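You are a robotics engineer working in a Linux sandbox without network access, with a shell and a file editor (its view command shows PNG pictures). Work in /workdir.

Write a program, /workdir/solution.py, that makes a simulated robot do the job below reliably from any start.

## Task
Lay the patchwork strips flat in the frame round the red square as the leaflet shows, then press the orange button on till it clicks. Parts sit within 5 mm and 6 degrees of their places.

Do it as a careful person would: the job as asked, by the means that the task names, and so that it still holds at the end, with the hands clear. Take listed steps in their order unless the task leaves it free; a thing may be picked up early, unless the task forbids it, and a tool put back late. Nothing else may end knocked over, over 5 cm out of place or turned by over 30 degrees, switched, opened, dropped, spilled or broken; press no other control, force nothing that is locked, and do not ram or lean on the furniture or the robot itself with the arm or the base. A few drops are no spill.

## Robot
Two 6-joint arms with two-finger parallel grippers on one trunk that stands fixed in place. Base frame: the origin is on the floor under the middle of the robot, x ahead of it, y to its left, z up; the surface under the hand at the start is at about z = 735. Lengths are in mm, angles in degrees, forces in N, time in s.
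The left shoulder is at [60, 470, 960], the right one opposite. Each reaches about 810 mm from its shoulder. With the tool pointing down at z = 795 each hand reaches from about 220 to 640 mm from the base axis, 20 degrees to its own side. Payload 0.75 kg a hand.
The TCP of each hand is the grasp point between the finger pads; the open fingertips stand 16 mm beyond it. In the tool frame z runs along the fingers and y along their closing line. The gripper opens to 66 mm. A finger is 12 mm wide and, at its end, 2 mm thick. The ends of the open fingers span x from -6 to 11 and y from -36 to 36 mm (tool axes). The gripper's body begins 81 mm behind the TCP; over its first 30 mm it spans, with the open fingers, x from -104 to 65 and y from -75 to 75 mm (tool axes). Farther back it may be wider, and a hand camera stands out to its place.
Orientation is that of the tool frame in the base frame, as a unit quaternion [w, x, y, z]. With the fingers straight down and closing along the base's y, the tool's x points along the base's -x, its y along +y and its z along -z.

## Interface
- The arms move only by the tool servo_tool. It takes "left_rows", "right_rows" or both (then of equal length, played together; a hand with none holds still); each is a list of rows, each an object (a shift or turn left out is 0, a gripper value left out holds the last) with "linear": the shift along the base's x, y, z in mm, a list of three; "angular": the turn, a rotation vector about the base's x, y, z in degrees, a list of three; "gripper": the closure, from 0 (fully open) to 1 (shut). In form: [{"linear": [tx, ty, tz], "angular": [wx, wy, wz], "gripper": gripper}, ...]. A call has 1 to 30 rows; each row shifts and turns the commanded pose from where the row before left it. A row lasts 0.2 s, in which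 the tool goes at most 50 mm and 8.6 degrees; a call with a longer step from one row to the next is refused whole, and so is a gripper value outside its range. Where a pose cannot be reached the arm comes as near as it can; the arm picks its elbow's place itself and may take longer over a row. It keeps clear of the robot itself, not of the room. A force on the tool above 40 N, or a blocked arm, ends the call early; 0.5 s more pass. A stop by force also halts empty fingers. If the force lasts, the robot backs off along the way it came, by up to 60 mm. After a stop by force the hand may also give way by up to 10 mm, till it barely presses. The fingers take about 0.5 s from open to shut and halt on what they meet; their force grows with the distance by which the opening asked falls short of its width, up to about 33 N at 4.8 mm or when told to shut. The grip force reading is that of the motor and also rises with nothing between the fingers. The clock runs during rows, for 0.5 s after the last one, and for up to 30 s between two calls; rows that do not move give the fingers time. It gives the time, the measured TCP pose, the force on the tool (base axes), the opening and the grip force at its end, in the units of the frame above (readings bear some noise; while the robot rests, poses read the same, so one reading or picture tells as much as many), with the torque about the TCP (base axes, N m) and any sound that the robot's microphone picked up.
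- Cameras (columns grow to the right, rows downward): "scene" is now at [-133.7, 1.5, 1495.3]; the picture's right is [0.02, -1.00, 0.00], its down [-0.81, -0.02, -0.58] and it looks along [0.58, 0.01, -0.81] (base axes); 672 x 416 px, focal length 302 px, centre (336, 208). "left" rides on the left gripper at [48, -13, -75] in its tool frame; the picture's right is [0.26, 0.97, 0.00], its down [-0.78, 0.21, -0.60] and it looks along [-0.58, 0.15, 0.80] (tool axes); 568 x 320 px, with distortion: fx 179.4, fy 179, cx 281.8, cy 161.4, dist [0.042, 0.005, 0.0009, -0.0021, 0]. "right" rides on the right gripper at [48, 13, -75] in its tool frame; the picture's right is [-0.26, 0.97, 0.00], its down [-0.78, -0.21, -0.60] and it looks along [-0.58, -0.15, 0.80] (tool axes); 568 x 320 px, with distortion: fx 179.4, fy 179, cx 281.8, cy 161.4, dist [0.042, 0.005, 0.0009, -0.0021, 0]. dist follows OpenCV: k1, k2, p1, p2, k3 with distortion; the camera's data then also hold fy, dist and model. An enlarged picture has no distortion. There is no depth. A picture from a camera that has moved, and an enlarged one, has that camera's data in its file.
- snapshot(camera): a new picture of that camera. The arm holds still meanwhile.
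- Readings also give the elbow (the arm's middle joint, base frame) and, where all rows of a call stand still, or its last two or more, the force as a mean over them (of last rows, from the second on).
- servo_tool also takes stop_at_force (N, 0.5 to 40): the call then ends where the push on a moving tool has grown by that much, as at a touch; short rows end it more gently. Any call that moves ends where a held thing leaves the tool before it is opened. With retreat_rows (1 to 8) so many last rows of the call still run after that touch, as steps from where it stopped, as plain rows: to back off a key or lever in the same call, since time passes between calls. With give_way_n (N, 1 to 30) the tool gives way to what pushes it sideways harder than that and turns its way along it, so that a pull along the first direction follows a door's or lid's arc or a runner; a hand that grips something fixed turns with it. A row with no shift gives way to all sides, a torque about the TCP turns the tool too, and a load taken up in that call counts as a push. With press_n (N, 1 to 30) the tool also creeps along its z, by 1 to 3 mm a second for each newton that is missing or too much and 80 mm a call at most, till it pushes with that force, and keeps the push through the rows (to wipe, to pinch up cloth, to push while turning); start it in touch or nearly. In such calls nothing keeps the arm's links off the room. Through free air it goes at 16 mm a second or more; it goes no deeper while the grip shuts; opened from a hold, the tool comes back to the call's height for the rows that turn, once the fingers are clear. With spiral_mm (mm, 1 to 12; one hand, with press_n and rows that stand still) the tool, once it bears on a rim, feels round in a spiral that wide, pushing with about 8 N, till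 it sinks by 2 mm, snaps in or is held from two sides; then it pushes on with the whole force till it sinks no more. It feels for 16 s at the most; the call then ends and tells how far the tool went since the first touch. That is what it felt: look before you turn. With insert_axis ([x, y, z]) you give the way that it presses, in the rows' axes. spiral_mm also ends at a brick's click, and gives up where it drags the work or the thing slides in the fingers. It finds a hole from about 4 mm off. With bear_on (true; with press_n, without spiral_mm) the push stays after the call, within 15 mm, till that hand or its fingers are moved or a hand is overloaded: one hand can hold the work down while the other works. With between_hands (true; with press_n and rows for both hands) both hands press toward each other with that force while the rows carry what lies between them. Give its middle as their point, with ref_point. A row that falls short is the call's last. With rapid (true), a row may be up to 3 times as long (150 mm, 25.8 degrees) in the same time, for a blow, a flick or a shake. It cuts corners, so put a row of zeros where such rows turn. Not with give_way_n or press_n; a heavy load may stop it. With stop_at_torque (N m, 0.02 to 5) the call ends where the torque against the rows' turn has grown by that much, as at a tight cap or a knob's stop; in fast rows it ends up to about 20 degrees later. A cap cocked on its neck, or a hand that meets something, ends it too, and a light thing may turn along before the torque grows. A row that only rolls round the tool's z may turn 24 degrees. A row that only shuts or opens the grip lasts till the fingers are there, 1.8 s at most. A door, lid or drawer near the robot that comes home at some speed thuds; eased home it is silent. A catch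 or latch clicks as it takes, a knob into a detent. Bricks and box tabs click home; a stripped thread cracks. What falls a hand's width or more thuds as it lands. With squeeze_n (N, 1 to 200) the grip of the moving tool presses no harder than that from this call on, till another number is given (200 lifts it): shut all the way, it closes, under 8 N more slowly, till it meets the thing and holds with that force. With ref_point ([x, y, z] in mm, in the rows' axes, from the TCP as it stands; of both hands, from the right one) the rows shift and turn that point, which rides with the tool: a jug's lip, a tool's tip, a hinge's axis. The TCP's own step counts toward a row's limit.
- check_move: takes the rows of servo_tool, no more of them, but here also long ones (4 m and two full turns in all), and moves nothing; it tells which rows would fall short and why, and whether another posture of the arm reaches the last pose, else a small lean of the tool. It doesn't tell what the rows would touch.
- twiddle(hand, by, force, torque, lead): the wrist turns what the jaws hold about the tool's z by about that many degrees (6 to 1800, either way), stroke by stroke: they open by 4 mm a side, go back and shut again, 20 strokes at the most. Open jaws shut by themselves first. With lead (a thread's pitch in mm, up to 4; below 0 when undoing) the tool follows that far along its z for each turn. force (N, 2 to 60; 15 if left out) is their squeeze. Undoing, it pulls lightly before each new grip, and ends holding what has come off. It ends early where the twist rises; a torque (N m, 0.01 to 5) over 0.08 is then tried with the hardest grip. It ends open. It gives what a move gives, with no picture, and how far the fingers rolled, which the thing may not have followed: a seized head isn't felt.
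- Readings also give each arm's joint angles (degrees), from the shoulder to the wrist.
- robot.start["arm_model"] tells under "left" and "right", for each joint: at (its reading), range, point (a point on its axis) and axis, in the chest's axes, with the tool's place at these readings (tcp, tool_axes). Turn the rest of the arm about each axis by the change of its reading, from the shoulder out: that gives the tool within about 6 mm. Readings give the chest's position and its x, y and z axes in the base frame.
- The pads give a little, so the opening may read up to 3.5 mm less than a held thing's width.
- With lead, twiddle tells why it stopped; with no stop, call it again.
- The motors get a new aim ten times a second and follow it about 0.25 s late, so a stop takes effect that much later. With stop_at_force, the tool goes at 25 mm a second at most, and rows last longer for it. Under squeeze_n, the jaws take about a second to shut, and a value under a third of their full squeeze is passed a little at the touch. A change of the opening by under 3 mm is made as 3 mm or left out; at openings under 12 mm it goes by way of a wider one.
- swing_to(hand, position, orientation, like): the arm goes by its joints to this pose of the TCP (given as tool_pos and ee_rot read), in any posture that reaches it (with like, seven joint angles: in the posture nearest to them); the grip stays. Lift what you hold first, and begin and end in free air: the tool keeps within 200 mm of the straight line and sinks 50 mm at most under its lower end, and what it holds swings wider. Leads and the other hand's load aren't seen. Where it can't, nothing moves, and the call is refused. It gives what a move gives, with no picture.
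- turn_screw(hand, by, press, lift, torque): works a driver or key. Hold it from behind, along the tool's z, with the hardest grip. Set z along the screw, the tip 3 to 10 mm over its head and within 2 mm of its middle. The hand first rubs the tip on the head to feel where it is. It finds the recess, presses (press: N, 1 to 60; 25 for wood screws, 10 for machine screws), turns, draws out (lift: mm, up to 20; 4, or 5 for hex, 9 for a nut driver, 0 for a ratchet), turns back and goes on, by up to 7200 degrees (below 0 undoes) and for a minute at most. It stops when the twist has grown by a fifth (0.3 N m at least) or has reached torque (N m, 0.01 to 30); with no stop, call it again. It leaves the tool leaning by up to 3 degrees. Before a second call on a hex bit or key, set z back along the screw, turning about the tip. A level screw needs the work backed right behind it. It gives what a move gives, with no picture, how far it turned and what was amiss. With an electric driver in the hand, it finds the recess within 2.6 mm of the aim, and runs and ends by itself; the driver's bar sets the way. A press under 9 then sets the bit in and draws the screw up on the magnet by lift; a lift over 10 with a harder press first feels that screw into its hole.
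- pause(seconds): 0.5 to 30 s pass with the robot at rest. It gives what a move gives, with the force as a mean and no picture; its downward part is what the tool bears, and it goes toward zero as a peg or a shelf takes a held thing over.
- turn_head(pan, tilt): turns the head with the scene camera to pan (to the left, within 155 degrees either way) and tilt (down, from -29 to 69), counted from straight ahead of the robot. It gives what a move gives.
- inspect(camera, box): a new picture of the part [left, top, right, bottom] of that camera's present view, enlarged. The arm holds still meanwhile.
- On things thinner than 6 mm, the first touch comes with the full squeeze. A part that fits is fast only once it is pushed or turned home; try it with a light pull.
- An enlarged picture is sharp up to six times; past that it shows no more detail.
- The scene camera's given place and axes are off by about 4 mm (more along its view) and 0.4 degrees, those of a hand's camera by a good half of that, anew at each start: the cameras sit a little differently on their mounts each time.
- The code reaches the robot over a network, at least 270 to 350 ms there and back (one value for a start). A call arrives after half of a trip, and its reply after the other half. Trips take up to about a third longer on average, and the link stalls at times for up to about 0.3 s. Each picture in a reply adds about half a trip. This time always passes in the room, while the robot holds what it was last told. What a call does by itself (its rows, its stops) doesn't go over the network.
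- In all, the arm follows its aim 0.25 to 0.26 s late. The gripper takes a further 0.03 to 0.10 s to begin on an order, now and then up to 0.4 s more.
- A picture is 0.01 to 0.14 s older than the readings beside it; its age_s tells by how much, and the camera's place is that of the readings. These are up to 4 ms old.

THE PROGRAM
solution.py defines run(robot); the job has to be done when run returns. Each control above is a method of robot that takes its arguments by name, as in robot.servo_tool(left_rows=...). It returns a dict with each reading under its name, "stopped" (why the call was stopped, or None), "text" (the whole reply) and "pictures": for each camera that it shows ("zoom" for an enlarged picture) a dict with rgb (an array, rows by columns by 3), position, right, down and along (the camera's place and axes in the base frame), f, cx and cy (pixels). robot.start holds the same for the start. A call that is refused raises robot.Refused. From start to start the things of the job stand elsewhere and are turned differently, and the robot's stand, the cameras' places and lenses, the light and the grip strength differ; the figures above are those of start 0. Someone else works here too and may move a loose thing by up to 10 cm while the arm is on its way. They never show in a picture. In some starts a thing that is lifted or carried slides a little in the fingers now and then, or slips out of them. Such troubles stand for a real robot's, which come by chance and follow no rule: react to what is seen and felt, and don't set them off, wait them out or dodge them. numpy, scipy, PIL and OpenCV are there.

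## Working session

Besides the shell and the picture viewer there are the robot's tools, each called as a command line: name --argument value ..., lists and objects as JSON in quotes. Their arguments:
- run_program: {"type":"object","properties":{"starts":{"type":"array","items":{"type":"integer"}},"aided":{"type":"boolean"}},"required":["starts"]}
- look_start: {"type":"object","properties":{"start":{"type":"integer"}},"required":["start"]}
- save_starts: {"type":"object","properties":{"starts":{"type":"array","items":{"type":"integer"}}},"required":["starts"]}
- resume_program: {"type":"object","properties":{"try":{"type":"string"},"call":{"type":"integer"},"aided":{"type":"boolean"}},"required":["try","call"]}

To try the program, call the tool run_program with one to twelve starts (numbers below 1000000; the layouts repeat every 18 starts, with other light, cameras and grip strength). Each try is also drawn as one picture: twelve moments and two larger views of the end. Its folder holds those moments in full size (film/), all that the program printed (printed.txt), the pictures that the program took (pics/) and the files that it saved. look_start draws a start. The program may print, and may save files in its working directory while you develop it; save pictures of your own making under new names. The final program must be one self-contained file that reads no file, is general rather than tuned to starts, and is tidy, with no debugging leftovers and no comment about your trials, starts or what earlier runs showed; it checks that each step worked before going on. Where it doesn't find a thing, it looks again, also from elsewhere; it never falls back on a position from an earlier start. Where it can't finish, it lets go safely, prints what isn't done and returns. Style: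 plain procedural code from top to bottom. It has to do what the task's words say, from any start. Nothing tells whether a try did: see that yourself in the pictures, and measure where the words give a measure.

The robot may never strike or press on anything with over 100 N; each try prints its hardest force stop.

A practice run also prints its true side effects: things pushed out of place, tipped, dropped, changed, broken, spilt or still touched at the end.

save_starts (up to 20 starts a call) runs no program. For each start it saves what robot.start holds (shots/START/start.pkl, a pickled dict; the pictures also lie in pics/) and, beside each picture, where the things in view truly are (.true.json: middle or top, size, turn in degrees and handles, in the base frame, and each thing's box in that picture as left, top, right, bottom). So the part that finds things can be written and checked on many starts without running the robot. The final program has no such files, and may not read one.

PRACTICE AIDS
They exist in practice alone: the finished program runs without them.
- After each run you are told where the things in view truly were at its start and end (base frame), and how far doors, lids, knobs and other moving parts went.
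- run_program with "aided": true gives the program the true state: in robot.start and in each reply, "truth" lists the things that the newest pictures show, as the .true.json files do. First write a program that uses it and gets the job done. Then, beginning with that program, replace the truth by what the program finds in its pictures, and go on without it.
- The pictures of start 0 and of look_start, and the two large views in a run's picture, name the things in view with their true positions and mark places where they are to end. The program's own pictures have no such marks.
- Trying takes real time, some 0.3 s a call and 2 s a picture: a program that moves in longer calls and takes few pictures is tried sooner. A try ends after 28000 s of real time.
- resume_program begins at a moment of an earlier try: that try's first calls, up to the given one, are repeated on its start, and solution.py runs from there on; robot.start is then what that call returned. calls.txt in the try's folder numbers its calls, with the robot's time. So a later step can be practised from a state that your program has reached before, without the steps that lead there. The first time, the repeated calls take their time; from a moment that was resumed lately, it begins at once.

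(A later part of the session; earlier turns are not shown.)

```bash
cd /workdir && cat src/e_look.py
```

```text
# ---------------------------------------------------------------- keeping track of the table and the hands


def arm_cover(arm):
    """The gripper and forearm, as a body that hides things from the scene camera."""
    tool, q = true_pose(arm), joint_angles(arm, arm["read"])
    forearm = apply(inverse(turn(z=q[3]) @ turn(y=q[4]) @ turn(z=q[5]) @ shift(z=HAND)),
                    corners([-30, -35, -FOREARM], [30, 35, 20]))
    solids = [convex(points, 3.0, shortest=999) for points in [forearm, *(corners(*box) for box in GRIPPER_BOXES)]]
    return [{"name": "arm", "pose": tool, "solids": solids},
            {"name": "fingers", "pose": tool, "solids": finger_solids(arm["opening"], 1.5)}]


def zoom(job, point, factor):
    """An enlarged picture of the scene round a point."""
    scene = job["scene"]
    size = np.array(scene["rgb"].shape[1::-1])
    half = size / 2 / factor
    middle = np.clip(project(scene, point), half, size - half)
    reply = job["robot"].inspect(camera="scene", box=np.r_[middle - half, middle + half].astype(int).tolist())
    covers = [cover for arm in job["arms"] for cover in arm_cover(arm)]
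    return dict(as_view(reply["pictures"]["zoom"]), pose=scene["pose"], grey=scene["grey"], covers=covers)


def hand_view(job, arm):
    """A picture of the hand's camera, placed where the hand is thought to be."""
    view = as_view(job["robot"].snapshot(camera=arm["name"])["pictures"][arm["name"]])
    arm["read"] = view["pose"] @ inverse(arm["given camera"])
    tool = true_pose(arm)
    if arm["held"]:
        arm["held"]["pose"] = tool @ arm["grip"]
    view.update(pose=tool @ arm["camera"], covers=arm_cover(arm)[1:])
    grey = mat_grey(view, job["bodies"])
    arm["grey"] = view["grey"] = arm["grey"] if grey is None else grey
    return view


def fingertips(arm, pose):
    return {"name": "fingers", "colour": "grey", "pose": pose, "solids": fingertip_solids(arm["opening"])}


def place_of(bodies, piece):
    return bodies["frame"]["pose"] @ piece["place"]


def in_frame(bodies, piece):
    return piece["pose"] is not None and beyond(bodies["frame"], OUTER, piece["pose"][:3, 3]) < 0


def move_frame(job, pose):
    """Notes a new pose of the frame, and takes along what lies in it."""
    bodies = job["bodies"]
    change = pose @ inverse(bodies["frame"]["pose"])
    for piece in pieces(bodies):
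        if in_frame(bodies, piece) and all(arm["held"] is not piece for arm in job["arms"]):
            piece["pose"] = change @ piece["pose"]
    bodies["frame"]["pose"] = pose


def track_frame(job, view, reach=2.0):
    """Follows a small shift of the frame; false if it is not there."""
    bodies = job["bodies"]
    fit = fit_body([view], bodies["frame"], located(bodies), flat_spread(reach, 0.35 * reach))
    note("    frame", twist_between(bodies["frame"]["pose"], fit["pose"])[[0, 1, 5]], fit["support"])  # dev
    if fit["support"] > 0.42:
        move_frame(job, fit["pose"])
    return fit["support"] > 0.42


def locate_hand(job, arm, doubt, piece=None, guesses=None):
    """Looks with both cameras where the hand truly is, and with it a piece that it holds or is near.

    guesses(piece) lists the piece's possible poses as (pose, spread, favour). Returns the best of them, fitted.
    """
    bodies = job["bodies"]
    near = hand_view(job, arm)
    tool = true_pose(arm)
    origin = tool[:3, 3]
    at_frame = beyond(bodies["frame"], OUTER, origin) < 15
    far = zoom(job, bodies["frame"]["pose"][:3, 3] + 20 * Z if at_frame else origin - 25 * Z, 4.8)
    if at_frame and not track_frame(job, far):
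        raise Setback("the frame is not where it was")
    dev_case(job, arm, piece, doubt, near, far, guesses)  # dev
    hand, still = doubt * np.diag([2, 2, 2, 0.7, 0.7, 0.7]), np.zeros((6, 6))
    marks = [(near, body, np.c_[-hand, still]) for body in located(bodies, but=piece) if body["sure"]]
    marks.append((dict(far, covers=far["covers"][::2]), fingertips(arm, tool), np.c_[hand, still]))
    fits = []
    for number, (pose, spread, favour) in enumerate(guesses(piece) if piece else [(tool, still, 0)]):
        own = np.c_[hand if arm["held"] else still, recentred(spread, pose, origin)]
        links = [(near, dict(piece, pose=pose), own - np.c_[hand, still]),
                 (far, dict(piece, pose=pose), own)] if piece else []
        unknowns, trusts = fit_edges(marks + links, located(bodies), origin)
        fits.append({"tool": moved(tool, hand @ unknowns[:6]), "pose": about(origin, own @ unknowns) @ pose,
                     "marks": support(trusts[:len(marks)]), "support": support(trusts[-2:]),
                     "favour": favour, "guess": number})
        fits[-1]["trusts"] = trusts  # dev
    best = max(fits, key=lambda fit: fit["support"] + 0.5 * fit["marks"] + fit["favour"])
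    dev_look(job, arm, piece, tool, near, far, fits, best, len(marks))  # dev
    if piece and best["support"] < 0.3:
        raise Setback(f"the {piece['name']} is not where it should be")
    if best["marks"] < 0.6 * arm["usual support"]:
        raise Setback("the table does not look as it did")
    arm["sightings"].append((arm["read"], twist_between(arm["read"], best["tool"])))
    if piece:
        piece["pose"] = best["pose"]
    return dict(best, views=[dict(near, pose=best["tool"] @ arm["camera"], covers=arm_cover(arm)[1:]), far])


def calibrate(job, arm):
    """Learns how the camera sits on the hand by the outline of the fingers, then where the hand truly is."""
    links = []
    for x, y, height, opening in ((0, 400, 200, 66), (-60, 300, 140, 45), (-40, 200, 110, 30)):
        above = job["bodies"]["mat"]["pose"] @ shift(x, y * arm["side"], height)
        travel(job, arm, above @ turn(z=-50 * arm["side"]) @ DOWN, opening)
        view = dict(hand_view(job, arm), pose=arm["camera"], covers=[])
        links.append((view, fingertips(arm, np.eye(4)), -2.5 * np.eye(6, 3)))
    unknowns, trusts = fit_edges(links, [], 0 * X)
    note("mount", 2.5 * unknowns, support(trusts))  # dev
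    arm["camera"] = shift(*2.5 * unknowns) @ arm["camera"]
    for doubt in (3.5, 2.0, 3.5, 2.0):
        agreement = locate_hand(job, arm, doubt)["marks"]
        if agreement > 0.45 and doubt < 3:
            arm["usual support"] = agreement
            return
    arm["sightings"].clear()
    raise Setback(f"the {arm['name']} hand's camera does not show the table as expected")


def roll_of(pose):
    return np.degrees(np.arctan2(pose[2, 1], pose[2, 2]))


def flat_pose(bodies, piece, pose):
    x, y, _ = pose[:3, 3]
    return shift(x, y, ground_height(bodies, piece, pose[:3, 3]) + piece["size"][2] / 2) @ turn(z=yaw_of(pose))


def rise_of(bodies, piece):
    """How far the piece's corners are, at most, from where they would be if it lay flat."""
    flat = flat_pose(bodies, piece, piece["pose"])
    return abs(corners_of(piece, piece["pose"]) - corners_of(piece, flat))[:, 2].max()


def look_at_lying(job, arm, piece, doubt):
    """Finds out from two sides how a piece lies: flat, aslant or on its side."""
    bodies, length = job["bodies"], piece["size"][0]

    def guesses(piece):
        pose = piece["pose"]
        loose = own_spread(pose, [3, 3, 3.5], [10, min(8, 400 / length), 1 + 150 / length])
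        found = [(flat_pose(bodies, piece, pose), flat_spread(2, 0.5 + 100 / length), 0.06), (pose, loose, 0)]
        if piece["turns"] == 2 and not piece["sure"]:
            found.append((pose @ turn(x=90), loose, -0.02))
        return found

    fit = locate_hand(job, arm, doubt, piece, guesses)
    if abs(roll_of(piece["pose"])) > 135:
        piece["pose"] = piece["pose"] @ turn(x=180)
    piece["sure"] = rise_of(bodies, piece) < 3
    if piece["sure"]:
        piece["pose"] = flat_pose(bodies, piece, piece["pose"])
    return fit


def look_at_held(job, arm, doubt):
    """Finds out where the hand is and how the piece sits in its fingers."""
    def guesses(piece):
        tool = true_pose(arm)
        pads = tool @ shift(3, 0, TIP - 3)
        spreads = own_spread(tool, [1.2, 0.6, 1.2], [1, 1, 0.4]), own_spread(tool, [6, 0.6, 4], [1, 6, 0.6])
        return [(piece["pose"], recentred(spread, pads, piece["pose"][:3, 3]), favour)
                for spread, favour in zip(spreads, (0.06, 0))]

    fit = locate_hand(job, arm, doubt, arm["held"], guesses)
    arm["grip"] = inverse(fit["tool"]) @ fit["pose"]


def table_views(job):
    return [zoom(job, apply(job["bodies"]["mat"]["pose"], [0, y, 0]), 2.6) for y in (305, -305)]


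def first_look(job):
    """Finds the mat and the leaflet, and learns the scene camera's true place and colour cast."""
    robot, bodies = job["robot"], job["bodies"]
    robot.turn_head(pan=0, tilt=50)
    scene = job["scene"] = as_view(robot.snapshot(camera="scene")["pictures"]["scene"])
    views = [zoom(job, np.array([440, y, MAT_Z]), 2.2) for y in (300, -300)]
    plan = plan_view(views)
    grey = np.median(plan["tints"][plan["seen"]], 0)[:2]
    correction, agreement = find_mat([dict(view, grey=grey) for view in views], plan, bodies)
    note("mat", twist_between(scene["pose"], correction @ scene["pose"]), agreement)  # dev
    if agreement < 0.3:
        raise Setback("the mat is not to be seen")
    scene["pose"] = correction @ scene["pose"]
    scene["grey"] = np.mean([mat_grey(view, bodies) for view in views], 0)
    bodies["leaflet"]["pose"] = find_leaflet(plan, bodies)


def has_changed(plan, before, piece):
    """Whether the spot where a piece lay looks different now."""
    spot = (beyond(piece, piece["size"][:2] / 2 + 3, plan["points"]) < 0) & plan["seen"] & before["seen"]
    change = (plan["tints"] - before["tints"])[spot] * [1, 1, 0.5]
    return not spot.any() or np.mean(np.linalg.norm(change, axis=1) > 0.09) > 0.04


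def near_place(bodies, piece):
    """Whether the piece lies about in its place, so that a push will do to right it."""
    if piece["pose"] is None:
        return False
    off = inverse(place_of(bodies, piece)) @ piece["pose"]
    if piece["turns"] > 2:
        return np.linalg.norm(off[:3, 3]) < 9 and off[2, 2] > 0.9
    return np.linalg.norm(off[:3, 3]) < 16 and abs(off[0, 0]) > 0.97 and off[2, 2] > 0.8


def misfit(bodies, piece):
    """How far a piece sticks out of its place: outward, at either end, and upward."""
    local = apply(inverse(place_of(bodies, piece)), corners_of(piece, piece["pose"]))
    return (local @ np.array([Y, X, -X, Z]).T).max(0) - piece["size"][[1, 0, 0, 2]] / 2


def check_laid(bodies, views, but=None):
    """Follows small shifts of the pieces in the frame; one that is not seen in its place loses its pose."""
    for piece in pieces(bodies):
        if piece["laid"] and piece["pose"] is None:
            piece.update(pose=place_of(bodies, piece), sure=True)
        if piece is not but and near_place(bodies, piece):
            others = located(bodies, but=piece)
            fit = fit_body(views, piece, others, flat_spread(1.3, 0.3 + 50 / piece["size"][0]))
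            wrong = tint_error(views, piece, fit["pose"], others)
            if but is None and (fit["support"] < 0.45 or wrong > 0.7): note("  weak", piece["name"], fit["support"], wrong)  # dev
            if fit["support"] - 0.2 * wrong > 0.1:
                piece["pose"] = fit["pose"]
            elif but is None:
                piece["pose"] = None


def look_round(job):
    """Brings the poses of the frame and of all pieces up to date; those not found have none."""
    bodies, frame = job["bodies"], job["bodies"]["frame"]
    views = table_views(job)
    plan = plan_view(views)
    close = None if frame["pose"] is None else zoom(job, frame["pose"][:3, 3], 5.2)
    if close is None or not track_frame(job, close, 3.0):
        pose = find_frame(views, plan, bodies)
        if pose is None:
            raise Setback("the frame is not to be seen")
        frame.update(sure=True, pose=pose if frame["pose"] is None else frame["pose"])
        move_frame(job, pose)
        close = zoom(job, pose[:3, 3], 5.2)
        track_frame(job, close)
    check_laid(bodies, [close])
    for piece in located(bodies):
        handled = piece.pop("handled", False)
        if "size" in piece and not near_place(bodies, piece) and (handled or has_changed(plan, job["plan"], piece)):
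            piece["pose"] = None
    job["plan"] = plan
    search(views, plan, bodies)
    dev_round(job, close)  # dev


def search(views, plan, bodies):
    """Looks for the pieces whose poses are not known: the long ones first, and the pale ones last."""
    for piece in sorted(pieces(bodies), key=lambda p: (p["colour"] in ("white", "cream"), -p["size"][0])):
        if piece["pose"] is not None:
            continue
        fits = [find_piece(views, plan, bodies, piece, located(bodies))]
        if piece["tries"] and not (fits[0] and fits[0]["sure"]):
            # What has been in a hand may have come to lie on other pieces.
            alike = [body for body in located(bodies) if "size" not in body or body["colour"] == piece["colour"]]
            fits.append(find_piece(views, plan, bodies, piece, alike))
        if any(fits):
            fit = max(filter(None, fits), key=lambda fit: fit["merit"])
            piece.update(pose=fit["pose"], sure=fit["sure"], laid=False)
            if piece["tries"] or not fit["sure"] or BOT.n > 12: note("  found", piece["name"], fit["pose"][:3, 3], fit["sure"], fit["support"], np.array(fit["all"]), dev_err(piece, fit["pose"]))  # dev


def search_from_above(job, piece):
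    """Flies the hands' cameras over the table for a piece that the scene camera does not show."""
    bodies = job["bodies"]
    for arm in job["arms"]:
        for x, y in ((-80, 420), (40, 300), (-80, 120)):
            above = bodies["mat"]["pose"] @ shift(x, y * arm["side"], 200)
            travel(job, arm, above @ turn(y=-10) @ DOWN, WIDEST)
            views = locate_hand(job, arm, 2.5)["views"][:1]
            search(views, plan_view(views), bodies)
            if piece["pose"] is not None:
                return
        travel(job, arm, parking_pose(arm))
    raise Setback(f"the {piece['name']} is nowhere to be seen")
```

```bash
cd /workdir && cat src/f_plan.py src/h_task.py
```

```text
# ---------------------------------------------------------------- choosing grips and resting spots

HIGH_GRIP = 7.0        # a strip is laid held this far down its sides, so the fingers stay above its neighbours
DEEP_GRIP = 11.5
REGRIP = 3.5           # what it costs to set a piece down on the way, against awkward grips
TIPPED = 40.0          # a strip let go at this roll falls flat
WORK_X = 415.0         # how far ahead both hands reach all of the frame


def grips_on(piece):
    """Ways to hold a piece: tool poses in its axes, whether they are fit for laying it, and their costs."""
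    length, _, thick = piece["size"]
    strip = piece["turns"] == 2
    grips = []
    for depth in (HIGH_GRIP, DEEP_GRIP) if strip else (DEEP_GRIP,):
        room = min(length / 2 - 12, 36 if depth == HIGH_GRIP else 72) * strip
        for lean in range(-35, 50, 7):
            pose = turn(y=-lean) @ DOWN
            pads = apply(pose, [3, 0, TIP - 3])[0]
            lowest = apply(pose, finger_points(0, [0]))[..., 2].min()
            for along in np.unique(np.clip(np.arange(-72, 73, 12), -room, room)):
                cost = 0.5 * (lean / 25) ** 2 + 0.5 * (along / 28) ** 2 + lean / 100
                cost = 0.6 * cost - 0.3 if strip and depth == DEEP_GRIP else cost
                for yaw in np.arange(0, 360, 360 / piece["turns"]):
                    grips.append((turn(z=yaw) @ shift(along - pads, 0, thick / 2 - depth - lowest) @ pose,
                                  depth == HIGH_GRIP or not strip, cost))
    return [np.array(column) for column in zip(*grips)]


def pose_cost(arm, poses, opening=0.0, obstacles=()):
    """How awkward each of an array of tool poses is for the arm, and how tight; infinite if impossible."""
    error = np.mean([twist for _, twist in arm["sightings"]], 0)
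    cost = strain(arm, moved(poses, -error)) ** 2
    cost[cost > 1] = np.inf
    possible = np.isfinite(cost)
    if len(obstacles) and possible.any():
        points = points_at(poses[possible], gripper_points(opening))
        large = [body for body in obstacles if body["name"] in ("mat", "leaflet")]
        small = [body for body in obstacles if body["name"] not in ("mat", "leaflet")]
        room = clearance(points, small) - 8 * (gripper_points(opening)[:, 2] < -50)
        tight = (np.maximum(3 - room.min(-1), 0) / 2.5) ** 2
        cost[possible] += np.where(clearance(points[:, 24:][:, 24:], large).min(-1) < 8, np.inf, tight)
    return cost


def opening_for(piece):
    return piece["size"][1] + (13 if piece["sure"] and piece["turns"] == 2 else 18)


def frame_goal(bodies):
    """Where the frame is to be drawn to for the work, as near as the mat allows."""
    frame = bodies["frame"]["pose"]
    room = (inverse(bodies["mat"]["pose"]) @ frame)[0, 3] + MAT[0] / 2 - OUTER + 12
    return frame @ shift(-np.clip(frame[0, 3] - WORK_X, 0, max(room, 0)))


def lane(start, end):
    """The space that the frame sweeps between two poses."""
    box = corners([-OUTER, -OUTER, -10], [OUTER, OUTER, 40])
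    solid = convex(np.r_[apply(start, box), apply(end, box)], shortest=999)
    return {"name": "lane", "pose": np.eye(4), "solids": [solid]}


def free_spots(bodies, piece, keep_clear):
    """Poses at which the piece could lie flat with room round it, and how unwelcome each is."""
    mat, count = bodies["mat"], 30000
    random = np.random.default_rng(0)
    local = random.uniform([-MAT[0] / 2, -MAT[1] / 2 - 100, 0], [MAT[0] / 2 + 60, MAT[1] / 2 + 100, 0], (count, 3))
    spots = as_poses(np.c_[apply(mat["pose"], local), random.uniform(0, 180, count), np.zeros((count, 2))]) @ DOWN
    half = piece["size"] / 2
    ends = points_at(spots, corners(-half, half)[::2])
    edge = beyond(mat, MAT / 2, ends)
    on_mat, on_table = edge.max(1) < -8, (edge.min(1) > 15) & (edge.max(1) < 110)
    on_table &= beyond(mat, MAT / 2, spots[:, :3, 3]) > 25
    spots[:, 2, 3] = np.where(on_mat, MAT_Z, TABLE_Z) + half[2]
    brink = apply(inverse(mat["pose"]), ends)[..., 0].min(1) + MAT[0] / 2
    usable = (on_mat | on_table) & (brink > 8)
    spots, cost = spots[usable], (1.0 * on_table + 0.5 * ramp(brink, 50, 0))[usable]
    spine = points_at(spots, np.linspace(-1, 1, int(half[0] / 8) + 1)[:, None] * (half[0] - half[1]) * X)
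    room = clearance(spine, [b for b in located(bodies, but=piece) if b is not mat] + keep_clear).min(1)
    room = np.minimum(room, clearance(spine, [bodies["leaflet"]]).min(1) - 35) - 1.3 * half[1]
    spots, cost = spots[room > 15], (cost + ramp(room, 28, 12))[room > 15]
    # Only spots near the middle are in reach of both hands, so more of those are kept.
    kept = np.argsort((30 + abs(spots[:, 1, 3])) ** 2 * random.random(len(spots)))[:350]
    return spots[kept], cost[kept]


def resting(piece):
    """The piece's pose without its roll about its own length."""
    return piece["pose"] @ turn(x=-roll_of(piece["pose"]))


def on_side(piece):
    return piece["turns"] == 2 and abs(roll_of(piece["pose"])) > 50


def quarter_roll(bodies, piece):
    """For a strip on its side, its roll by which it has tipped away from the mat's nearest edge; else 0."""
    sides = beyond(bodies["mat"], MAT / 2, apply(resting(piece), [Y, -Y]))
    return 0 if not on_side(piece) else -90 if sides[0] > sides[1] else 90


def plan_move(job, piece, frame_pose, keep_clear):
    """The first move on the best way of a piece to its place; with spaces to keep clear, a move out of them."""
    bodies, arms = job["bodies"], job["arms"]
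    others, opening = located(bodies, but=piece), opening_for(piece)
    grips, fit_to_lay, grip_cost = grips_on(piece)
    flips = np.array([turn(z=yaw) for yaw in np.arange(0, 360, 360 / piece["turns"])])[:, None]
    roll = quarter_roll(bodies, piece)

    # The fingers may also come down aslant: the piece rolls square to them as they shut.
    slants = np.array([0, -8, 8, -16, 16, -24, 24])
    takes = np.array([turn(x=slant) @ grips for slant in slants])
    take = np.array([pose_cost(arm, resting(piece) @ takes, opening, others) for arm in arms])
    take += (slants[:, None] / 12) ** 2 + grip_cost
    if piece["turns"] == 2:
        take[:, 1 if piece["sure"] or roll else 0:, fit_to_lay] = np.inf
        take[:, :, ~fit_to_lay] += 2 * bool(roll)
    place = frame_pose @ piece["place"]
    lay = np.array([pose_cost(arm, shift(z=8) @ place @ flips @ grips, opening, [bodies["mat"], bodies["leaflet"]])
                    for arm in arms])
    lay[:, :, ~fit_to_lay | (points_at(grips, gripper_points(0)[48:])[..., 2].min(1) < 22)] = np.inf

    options = []
    direct = take.min(1) + lay.min(1) + (np.inf if keep_clear or roll else 0)
    a, g = np.unravel_index(direct.argmin(), direct.shape)
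    options.append((direct[a, g], a, g, "frame", piece["place"] @ flips[lay[a, :, g].argmin(), 0]))
    if direct.min() > REGRIP:
        spots, spot_cost = free_spots(bodies, piece, keep_clear)
        there = np.array([pose_cost(arm, spots[:, None] @ grips) for arm in arms]) + grip_cost
        onward = lay.min(1)[:, None]
        for _ in range(3):
            rest = spot_cost + REGRIP + (there + onward).min((0, 2))
            down = (there - grip_cost + rest[:, None]).min(1, initial=np.inf)
            down = down.reshape(len(arms), -1, len(flips)).min(2).repeat(len(flips), 1)
            onward = np.minimum(onward, down[:, None])
        rest = np.minimum(rest, 50) + np.linalg.norm(spots[:, :3, 3] - piece["pose"][:3, 3], axis=1) / 400
        tipped = shift(z=4) @ turn(x=TIPPED * np.sign(roll)) if roll else np.eye(4)
        ends = spots[:, None] @ flips[:, 0] @ tipped
        for a, arm in enumerate(arms):
            chosen = np.argsort(take[a].min(0))[:np.isfinite(take[a].min(0)).sum()]
            tools = ends[:, :, None] @ turn(x=-roll) @ grips[chosen]
            total = take[a].min(0)[chosen] + rest[:, None, None] + np.zeros(tools.shape[:3])
            best = np.unravel_index(np.argsort(total + pose_cost(arm, tools), axis=None)[:1500], total.shape)
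            totals = total[best] + pose_cost(arm, tools[best], opening, others)
            options += [(cost, a, chosen[k], "mat", inverse(bodies["mat"]["pose"]) @ ends[n, f])
                        for cost, n, f, k in sorted(zip(totals, *best))[:1]]
    cost, a, g, base, end = min(options, key=lambda option: option[0])
    note("PLAN", piece["name"], arms[a]["name"], base, "cost", cost, "direct", direct.min(), "grip", as_numbers(grips[g])[[0, 3, 4]], "slant", slants[take[a, :, g].argmin()], "roll", roll, (bodies[base]["pose"] @ end)[:2, 3])  # dev
    if np.isinf(cost):
        raise Setback(f"the {piece['name']} is out of reach")
    return {"arm": arms[a], "take": takes[take[a, :, g].argmin(), g], "roll": roll, "base": bodies[base], "end": end}

# ---------------------------------------------------------------- the job

MOST_TRIES = 12        # for any one piece, and for the frame


def in_place(bodies, piece):
    return piece["laid"] and near_place(bodies, piece) and (piece["turns"] > 2 or misfit(bodies, piece).max() < 5)


def try_once_more(body):
    body["tries"] += 1
    return body["tries"] <= MOST_TRIES


def next_step(job):
    """Does what the table, as last seen, calls for; false when the job is done or cannot be done."""
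    bodies, frame, button = job["bodies"], job["bodies"]["frame"], job["bodies"]["orange button"]
    todo = [piece for piece in pieces(bodies) if not in_place(bodies, piece)]
    begun = any(near_place(bodies, piece) for piece in pieces(bodies))
    goal = frame_goal(bodies)
    draw = (inverse(goal) @ frame["pose"])[0, 3]
    if begun or draw < 20:
        goal, draw = frame["pose"], 0
    space = lane(frame["pose"], goal)
    in_way = [piece for piece in todo[0 if draw else 1:] if piece["pose"] is not None
              and not near_place(bodies, piece) and clearance(corners_of(piece, piece["pose"]), [space]).min() < (6 if draw else -8)]
    askew = [piece for piece in todo if near_place(bodies, piece) and piece["turns"] == 2]
    back = (inverse(frame["pose"]) @ job.get("frame's place", frame["pose"]))[0, 3]
    body = (in_way or [frame] * bool(draw) or askew[::-1] or todo or [frame if button["clicked"] else button])[0]
    if not try_once_more(body):
        return False
    if in_way:
        move_piece(job, body, goal, [space])
    elif draw:
        job.setdefault("frame's place", frame["pose"])
        slide_frame(job, -draw)
    elif askew and body["tries"] % 5:
        push_home(job, body)
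    elif todo and body["pose"] is None:
        search_from_above(job, body)
    elif todo:
        move_piece(job, body, goal, [])
    elif not button["clicked"]:
        press_home(job, button)
    elif back > 15:
        slide_frame(job, back)
    else:
        return False
    return True


def run(robot):
    arms = [make_arm(robot, "left", 1), make_arm(robot, "right", -1)]
    job = {"robot": robot, "bodies": make_bodies(), "arms": arms}
    bodies = job["bodies"]
    DEV["job"] = job  # dev
    busy, setbacks = True, 0
    while busy and setbacks < 15:
        try:
            if bodies["leaflet"]["pose"] is None:
                for arm in arms:
                    follow(arm, line(arm["read"], parking_pose(arm), 40))
                first_look(job)
            for arm in arms:
                withdraw(job, arm)
            look_round(job)
            for arm in arms:
                if not arm["sightings"]:
                    calibrate(job, arm)
                    withdraw(job, arm)
            busy, setbacks = next_step(job), 0
        except (Setback, robot.Refused) as setback:
            print("Looking again:", setback)
            note("SETBACK", setback)  # dev
            setbacks += 1

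    left = [piece["name"] for piece in pieces(bodies) if not in_place(bodies, piece)]
    if left:
        print("Not done. Not in place:", ", ".join(left))
    elif not bodies["orange button"]["clicked"]:
        print("Not done: the button has not clicked.")
    else:
        print("Done: the strips lie in the frame and the button has clicked on.")
```

```bash
cd /workdir && cat src/g_hands.py; cat build.py devhead.py devtail.py ed.py show.sh rng.sh
```

```text
# ---------------------------------------------------------------- handling the pieces

CARRY_Z = MAT_Z + PIN_TOP + 15    # the underside of what is carried


def lowest_point(arm, tool):
    """The height of the fingers' ends, or of the underside of what they hold."""
    points = corners_of(arm["held"], arm["grip"]) if arm["held"] else finger_points(arm["opening"], [0])
    return apply(tool, points)[..., 2].min()


def raised(arm, tool, least=0.0):
    """The tool pose lifted to where it can travel, and by least at any rate."""
    return shift(z=max(CARRY_Z - lowest_point(arm, tool), least)) @ tool


def holds_something(arm):
    return arm["held"] is not None and arm["opening"] > 8


def take_up(job, piece, plan):
    arm, bodies = plan["arm"], job["bodies"]
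    was_flat = piece["sure"]
    travel(job, arm, raised(arm, resting(piece) @ plan["take"], 35), opening_for(piece) + 14)
    look_at_lying(job, arm, piece, 2.0)
    if quarter_roll(bodies, piece) != plan["roll"] or was_flat and not piece["sure"]:
        raise Setback(f"the {piece['name']} lies otherwise than it seemed")
    go_straight(arm, shift(z=19) @ resting(piece) @ plan["take"], within=3, opening=opening_for(piece))
    look_at_lying(job, arm, piece, 0.7)
    go_straight(arm, resting(piece) @ plan["take"], step=5, within=1.5 if plan["base"] is bodies["frame"] else 2.5)
    piece["handled"] = True
    set_fingers(arm, 0)

    # The fingers centre the piece and square it up; only its place and pitch between them stay as they were.
    spin = turn(z=yaw_of(plan["take"] @ turn(z=90)) - 90)
    grip = inverse(true_pose(arm)) @ resting(piece) @ spin
    along = unit(grip[:3, 0] * [1, 0, 1])
    grip[:3] = np.c_[along, Y, np.cross(along, Y), grip[:3, 3] * [1, 0, 1]]
    arm.update(held=piece, grip=grip @ inverse(spin) @ turn(x=plan["roll"]))
    arm["taken from"] = true_pose(arm) @ arm["grip"]
    note("  shut", arm["opening"], "depth", corners_of(piece, piece["pose"])[:, 2].max() - apply(true_pose(arm), finger_points(20, [0]))[..., 2].min())  # dev
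    piece.update(sure=False, laid=False)
    go_straight(arm, raised(arm, true_pose(arm), 20), step=9)
    if not holds_something(arm):
        raise Setback(f"the {piece['name']} is not in the fingers")


def tool_for(arm, plan, offset):
    """The tool pose that brings the held piece to its end, shifted by offset."""
    return shift(*offset) @ plan["base"]["pose"] @ plan["end"] @ inverse(arm["grip"])


def carry(job, plan, offset):
    arm = plan["arm"]
    travel(job, arm, raised(arm, tool_for(arm, plan, offset), 20))
    if not holds_something(arm):
        raise Setback(f"the {arm['held']['name']} slipped out")
    look_at_held(job, arm, 2.0)


def release(arm, gap=10.0):
    piece = arm["held"]
    piece["pose"] = true_pose(arm) @ arm["grip"]
    arm["held"] = None
    set_fingers(arm, arm["opening"] + gap)


def set_aside(job, piece, plan):
    """Sets the held piece down on a free spot; a strip that lay on its side is let go so that it falls flat."""
    arm = plan["arm"]
    carry(job, plan, 0 * Z)
    go_straight(arm, tool_for(arm, plan, 10 * Z))
    go_straight(arm, tool_for(arm, plan, 1.5 * Z), step=4, free=False)
    release(arm)
    if plan["roll"]:
        back = -unit(true_pose(arm)[:3, 2] * [1, 1, 0])
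        go_straight(arm, shift(*20 * back + Z) @ true_pose(arm), step=5, free=False)


def lay_strip(job, piece, plan):
    """Lowers the held strip a little outside its place, slides it up against the others and lets it go."""
    arm = plan["arm"]
    carry(job, plan, 6 * place_of(job["bodies"], piece)[:3, 1])
    along, outward = place_of(job["bodies"], piece)[:3, :2].T
    # An end that is to lie against the frame's wall is kept a little away from it.
    ease = (piece["ring"] == len(RINGS)) * inverse(piece["place"])[0, 3] / 10 * along
    go_straight(arm, tool_for(arm, plan, ease + 6 * outward + (THICK + 4) * Z), within=2.5)
    look_at_held(job, arm, 0.7)
    fingers = apply(tool_for(arm, plan, 0 * Z), finger_points(WIDTH, [0]))[..., 2].min()
    height = np.clip(MAT_Z + FLOOR + THICK + 2 - fingers, WALL - FLOOR + 1 if piece["ring"] == len(RINGS) else 6, 11)
    go_straight(arm, tool_for(arm, plan, ease + 6 * outward + height * Z), step=4, within=1.7)
    dev_step(job, arm, piece, "low %.1f" % height)  # dev
    go_straight(arm, tool_for(arm, plan, ease - 3.5 * outward + height * Z), step=2, free=False)
    dev_step(job, arm, piece, "snug")  # dev
    stopped_at = np.clip(twist_between(tool_for(arm, plan, 0 * Z), true_pose(arm))[:3] @ outward, -1.5, 0.5)
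    go_straight(arm, tool_for(arm, plan, ease + stopped_at * outward + (height - 1) * Z), within=1.7, free=False)
    dev_step(job, arm, piece, "easy")  # dev
    release(arm, 6)
    dev_step(job, arm, piece, "free")  # dev
    piece["pose"] = place_of(job["bodies"], piece)


def fit_on_pin(job, piece, plan):
    """Lowers the held square or button onto the pin, and feels round for it if the hole is a little off."""
    arm = plan["arm"]
    clear = PIN_TOP - piece["place"][2, 3] + piece["size"][2] / 2
    carry(job, plan, 0 * Z)
    go_straight(arm, tool_for(arm, plan, (clear + 6) * Z), within=2.5)
    look_at_held(job, arm, 0.7)
    go_straight(arm, tool_for(arm, plan, (clear + 2) * Z), within=1.3)
    dev_step(job, arm, piece, "over")  # dev
    go_straight(arm, tool_for(arm, plan, (clear - 4) * Z), step=2, free=False)
    dev_step(job, arm, piece, "on")  # dev
    arm["clicks"] = 0
    press(arm, 5 if piece["ring"] == 0 else 26, spiral_mm=5)
    dev_step(job, arm, piece, "pressed")  # dev
    if twist_between(tool_for(arm, plan, 0 * Z), true_pose(arm))[2] > clear - 1.5 and not arm["clicks"]:
        raise Setback(f"the {piece['name']} does not go onto the pin")
    piece["clicked"] = arm["clicks"] > 0
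    release(arm)
    dev_step(job, arm, piece, "free")  # dev
    piece["pose"] = place_of(job["bodies"], piece)


def withdraw(job, arm):
    """Puts back what the hand still holds, and takes the arm out of the scene camera's way."""
    if holds_something(arm):
        back = arm["taken from"] @ inverse(arm["grip"])
        go_straight(arm, raised(arm, true_pose(arm), 5), step=10)
        travel(job, arm, raised(arm, back, 20))
        go_straight(arm, shift(z=2) @ back, step=5, free=False)
        release(arm)
    elif arm["held"]:
        arm["held"]["pose"], arm["held"] = None, None
    if np.linalg.norm(twist_between(arm["read"], parking_pose(arm))[:3]) > 50:
        go_straight(arm, raised(arm, true_pose(arm), 15), step=10, within=9)
        travel(job, arm, parking_pose(arm))


def look_after(job, arm, piece):
    """Lifts the hand off a piece in the frame, and looks how it and its neighbours have come to lie."""
    go_straight(arm, raised(arm, true_pose(arm), 15), step=8)
    set_fingers(arm, 55)
    piece["sure"] = True
    fit = look_at_lying(job, arm, piece, 0.7)
    check_laid(job["bodies"], fit["views"], but=piece)
    piece["laid"] = piece["sure"] and near_place(job["bodies"], piece) and (
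        piece["turns"] > 2 or misfit(job["bodies"], piece).max() < 3.5)
    note("AFTER", piece["name"], piece["laid"], misfit(job["bodies"], piece))  # dev


def move_piece(job, piece, frame_pose, keep_clear):
    plan = plan_move(job, piece, frame_pose, keep_clear)
    take_up(job, piece, plan)
    if plan["base"] is job["bodies"]["mat"]:
        set_aside(job, piece, plan)
        return
    if piece["turns"] == 2:
        lay_strip(job, piece, plan)
    else:
        fit_on_pin(job, piece, plan)
    look_after(job, plan["arm"], piece)


def stances_at_edge(opening, depth):
    """Tool poses with the fingers' ends so deep against an edge that runs along y, to push it along x."""
    stances = []
    for yaw in range(0, 360, 180 if opening else 45):
        for lean in range(-36, 43, 6):
            pose = turn(z=yaw) @ turn(y=-lean) @ DOWN
            fingers = apply(pose, finger_points(opening, np.linspace(0, 0.4, 15))).reshape(-1, 3)
            lowest = fingers[:, 2].min()
            front = fingers[fingers[:, 2] < lowest + max(depth - 1.5, 0.3), 0].max()
            stances.append(shift(-front, 0, -depth - lowest) @ pose)
    return np.array(stances)


def stand_by(job, edge, opening, depth, first, last):
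    """Brings the handier arm's fingers to an edge in the frame's axes, for a stroke between two offsets from it.

    Returns the arm and its pose at the end of the stroke.
    """
    bodies, frame = job["bodies"], job["bodies"]["frame"]
    strokes = edge @ np.array([shift(*first), shift(*last)]) @ stances_at_edge(opening, depth)[:, None]
    leans = np.degrees(np.arccos(-strokes[:, 0, 2, 2].clip(-1, 1)))
    costs = np.array([pose_cost(arm, frame["pose"] @ strokes, opening, [bodies["mat"], bodies["leaflet"]]).max(1)
                      for arm in job["arms"]]) + 0.5 * (leans / 25) ** 2
    if np.isinf(costs.min()):
        raise Setback("out of reach")
    a, k = np.unravel_index(costs.argmin(), costs.shape)
    arm, (start, end) = job["arms"][a], strokes[k]
    note("STAND", arm["name"], as_numbers(frame["pose"] @ end), costs.min())  # dev
    travel(job, arm, raised(arm, frame["pose"] @ start, 20), opening)
    locate_hand(job, arm, 2.0)
    go_straight(arm, shift(z=14) @ frame["pose"] @ start, within=2.5)
    locate_hand(job, arm, 0.7)
    go_straight(arm, frame["pose"] @ start, step=5, within=1.7)
    return arm, frame["pose"] @ end


def slide_frame(job, distance):
    """Draws the frame nearer, or pushes it away, by its near wall with two spread fingers."""
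    frame = job["bodies"]["frame"]
    edge, depth = (shift(-OUTER, 0, WALL), 9) if distance > 0 else (shift(-INNER, 0, WALL) @ turn(z=180), 6.5)
    note("SLIDE", distance)  # dev
    arm, end = stand_by(job, edge, WIDEST, depth, -5 * X, abs(distance) * X)
    error = error_near(arm, arm["read"])
    for pose in line(true_pose(arm), end, 30):
        follow(arm, line(arm["read"], moved(pose, -error), 6))
        note("      miss", twist_between(moved(pose, -error), arm["read"]), arm["force"])  # dev
    arm["sightings"].append((arm["read"], error))
    go_straight(arm, shift(*-4 * np.sign(distance) * frame["pose"][:3, 0] + 2 * Z) @ true_pose(arm), step=2)
    move_frame(job, frame["pose"] @ shift(distance))


def push_home(job, piece):
    """Pushes a strip that sticks out of its place by its side or its end, or presses down what stands proud."""
    bodies, (length, width, thick) = job["bodies"], piece["size"]
    out = misfit(bodies, piece)
    side = np.argmax(np.r_[out[:3], np.minimum(out[3], 2.5)])
    note("PUSH", piece["name"], side, out)  # dev
    if side == 3:
        tipped = (inverse(place_of(bodies, piece)) @ piece["pose"])[0, 2]
        edge = piece["place"] @ shift(np.clip(-15 * tipped, -0.3, 0.3) * length, 0, thick / 2)
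        arm, end = stand_by(job, edge, 0, 0, (out[3] + 5) * Z, -7 * Z)
    else:
        edge = piece["place"] @ turn(z=(-90, 180, 0)[side]) @ shift(-(length if side else width) / 2, 0, thick / 2)
        opening = 0 if side else min(length - 20, WIDEST)
        arm, end = stand_by(job, edge, opening, 9 if piece["ring"] < 3 else 5, -(out[side] + 6) * X,
                            (0.7 if side else 3.5) * X)
    start = true_pose(arm)
    dev_step(job, arm, piece, "ready")  # dev
    go_straight(arm, end, step=2, free=False)
    dev_step(job, arm, piece, "pushed")  # dev
    go_straight(arm, start, step=4, free=False)
    piece["pose"] = place_of(bodies, piece)
    look_after(job, arm, piece)


def press_home(job, button):
    """Presses with shut fingers on the button that sits on the pin but has not clicked."""
    arm, end = stand_by(job, button["place"] @ shift(z=button["size"][2] / 2), 0, 0, 11 * Z, 0 * Z)
    go_straight(arm, end, step=3, free=False)
    arm["clicks"] = 0
    press(arm, 30)
    button["clicked"] = arm["clicks"] > 0
    look_after(job, arm, button)
import sys,glob,re
files=sorted(glob.glob('src/[a-z]_*.py'))
s='\n'.join(open(f).read() for f in files)
if 'final' in sys.argv: s=''.join(l for l in s.splitlines(True) if not l.rstrip().endswith('# dev'))
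else:
    for a in sys.argv[1:]: s+='\n'+open(a).read()
    s+=open('devhead.py').read()+open('devtail.py').read()
open('solution.py','w').write(s); compile(s,'solution.py','exec'); print(len(s.splitlines()),'lines')


# ---- dev helpers
def dev_truth(body):
    for t in BOT.truth or []:
        w=t['name'].split()[0]
        if (body['name']=='frame' and w=='patchwork') or ('size' in body and w==body['colour'] and (w in('red','orange') or abs(max(t['size'])-body['size'][0])<3)): return t
DEV={'off':np.zeros(3)}
def dev_err(body,pose):
    t=dev_truth(body)
    if t is None: return ''
    per=360/body.get('turns',4)
    return 'ERR %s yaw %.1f tilt %.0f/%s'%(pose[:3,3]-t['centre']-DEV['off'],(yaw_of(pose)-t['yaw']+per/2)%per-per/2,np.degrees(np.arccos(min(1,pose[2,2]))),t['tilt'])
def dev_draw(view,bodies,k=1.5):
    im=cv2.resize((255*(view['rgb']/255)**.7).astype(np.uint8),None,fx=k,fy=k,interpolation=cv2.INTER_CUBIC)
    eye=view['pose'][:3,3]
    for b in bodies:
        if b['name']=='leaflet': continue
        m,h,n,_=outline(eye,b)
        ok=~hidden(eye,m,[o for o in bodies if o is not b]+[c for c in view['covers'] if c['name']!=b['name']],2.5)
        A=(project(view,m-h*.4)+.5)*k-.5; B=(project(view,m+h*.4)+.5)*k-.5
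        for a,c in zip(A[ok],B[ok]):
            if abs(a).max()<4000 and abs(c).max()<4000: cv2.line(im,tuple((a*16).astype(int)),tuple((c*16).astype(int)),(255,0,255) if b.get('mark') else (0,255,255),1,cv2.LINE_AA,4)
    return im[:,:,::-1]
def dev_look(job,arm,piece,tool,near,far,fits,best,n):
    T=best['trusts']; f=lambda l:'%.2f/%d'%(support(l),sum(map(len,l)))
    note('    look',twist_between(tool,best['tool']),'marks',f(T[:n-1]),'fing',f(T[n-1:n]),*(['piece',f(T[-2:-1]),f(T[-1:]),'g',best['guess'],[round(float(x['support']),2) for x in fits],twist_between(piece['pose'] if not arm['held'] else best['tool']@arm['grip'],best['pose']),dev_err(piece,best['pose'])] if piece else []))
    ch=best['tool']@inverse(tool); B=located(job['bodies'],but=piece)+([dict(piece,pose=best['pose'],mark=1)] if piece else [])+[fingertips(arm,best['tool'])]
    cv=lambda v:[dict(c,pose=ch@c['pose']) for c in v['covers']]
    cv2.imwrite('look%04d.jpg'%BOT.n,np.hstack([dev_draw(dict(near,pose=ch@near['pose'],covers=cv(near)),B,1.3),dev_draw(dict(far,covers=cv(far)),B,1)[:416]]) if far['rgb'].shape[0]>=416 else np.hstack([dev_draw(dict(near,pose=ch@near['pose'],covers=cv(near)),B,1.3)[:far['rgb'].shape[0]],dev_draw(dict(far,covers=cv(far)),B,1)]))
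def dev_round(job,close):
    B=job['bodies']; t=dev_truth(B['frame']); out=[]
    if t: DEV['off']=np.r_[B['frame']['pose'][:2,3]-t['centre'][:2],0]
    for p in pieces(B):
        if near_place(B,p):
            d=(inverse(B['frame']['pose'])@p['pose'])[:3,3]-p['place'][:3,3]; per=360/p['turns']
            y=(yaw_of(p['pose'])-yaw_of(place_of(B,p))+per/2)%per-per/2; q=dev_truth(p)
            out.append('%s%d(%.1f %.1f %.1fd%s)'%(p['colour'][:2],p['size'][0],d[0],d[1],y,'' if p['sure'] else ' UP'))
            if q and t:
                e=apply(turn(z=-yaw_of(B['frame']['pose'])),np.array(q['centre'])-[*t['centre'][:2],MAT_Z])-p['place'][:3,3]
                if np.abs(e-d).max()>1.4: out[-1]+='!%s'%e
    note('ROUND frame',B['frame']['pose'][:2,3],yaw_of(B['frame']['pose']),' '.join(out))
    cv2.imwrite('round%04d.jpg'%BOT.n,dev_draw(close,located(B)))

def dev_step(job,arm,piece,label):
    B=job['bodies']; P=place_of(B,piece); keep=BOT.truth; BOT.truth=BOT.last.get('truth'); q,t=dev_truth(piece),dev_truth(B['frame']); BOT.truth=keep
    out=[]
    if arm['held']: out+=['think',(inverse(P)@true_pose(arm)@arm['grip'])[:3,3]]
    if q and t:
        per=360/piece['turns']; F=shift(*t['centre'][:2],MAT_Z)@turn(z=yaw_of(B['frame']['pose']))
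        out+=['true',apply(inverse(F@piece['place']),q['centre']),'yaw %.1f tilt %s'%((q['yaw']-yaw_of(P)+per/2)%per-per/2,q['tilt'])]
    note('   >',label,*out,'F',arm['force'])
def dev_case(job,arm,piece,doubt,near,far,guesses):
    q=dev_truth(piece) if piece else None
    c=dict(n=BOT.n,doubt=doubt,piece=piece and piece['name'],poses={k:(b['pose'],b['sure']) for k,b in job['bodies'].items()},tool=true_pose(arm),opening=arm['opening'],held=bool(arm['held']),
      near={k:v for k,v in near.items() if k!='rgb'},far={k:v for k,v in far.items() if k!='rgb'},guesses=guesses(piece) if piece else None,truth=q,off=DEV['off'],grip=arm.get('grip'))
    _pickle.dump(c,open('cases.pkl','ab'))


# ---- dev only
import pickle as _pickle, time as _time
LOG=[]; _run=run; _OUT=open('notes.txt','w'); _T0=_time.time()
np.set_printoptions(precision=1,suppress=True,linewidth=200)
class _Proxy:
    def __init__(s,r): s._r=r; s.start=r.start; s.Refused=r.Refused; s.n=0; s.truth=r.start.get('truth'); s.last=r.start
    def __getattr__(s,name):
        def call(**kw):
            out=getattr(s._r,name)(**kw); s.n+=1
            if out.get('pictures') and 'truth' in out: s.truth=out['truth']
            if 'left_tool_pos' in out: s.last=out
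            LOG.append(dict(n=s.n,name=name,kw=kw,out={k:v for k,v in out.items() if k!='pictures'}))
            if out.get('stopped'): note('STOPPED',out['stopped'])
            return out
        return call
def note(*a):
    print(BOT.n,*[round(float(x),2) if isinstance(x,(float,np.floating)) else x for x in a],file=_OUT,flush=True)
def run(robot):
    global BOT
    BOT=_Proxy(robot); open('source.py','w').write(open('solution.py').read())
    try: _run(BOT)
    finally:
        _pickle.dump(LOG,open('log.pkl','wb')); print('calls',BOT.n,'real',round(_time.time()-_T0),'cpu',round(_time.process_time()))
def sub(f,old,new):
    s=open(f).read(); assert s.count(old)==1,(f,s.count(old),old); open(f,'w').write(s.replace(old,new))
def func(f,name,new):
    import re
    s=open(f).read(); m=re.search(r'^def %s\(.*?(?=^\S|\Z)'%name,s[0:].replace('\ndef %s('%name,'\ndef %s('%name),re.S|re.M) if 0 else None
    i=s.index('def %s('%name); m=re.search(r'\n\n\n(?=\S)|\n\n(?=# ---)',s[i:]); j=i+m.start() if m else len(s.rstrip('\n'))
    new=new.strip('\n')
    open(f,'w').write(s[:i]+new+s[j:] if new else s[:i].rstrip('\n')+s[j:])
#!/bin/bash
# key lines of a run
grep -E "${2:-PLAN|SETBACK|AFTER|PUSH|PRESS|SHORT|SLIDE|weak|STOPPED}" $1/notes.txt | cut -c1-${3:-190}
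#!/bin/bash
awk -v a=$2 -v b=$3 '$1>=a && $1<=b' $1/notes.txt | grep -v "ROUND\| frame \[" | tr -s ' ' | cut -c1-${4:-170}
```

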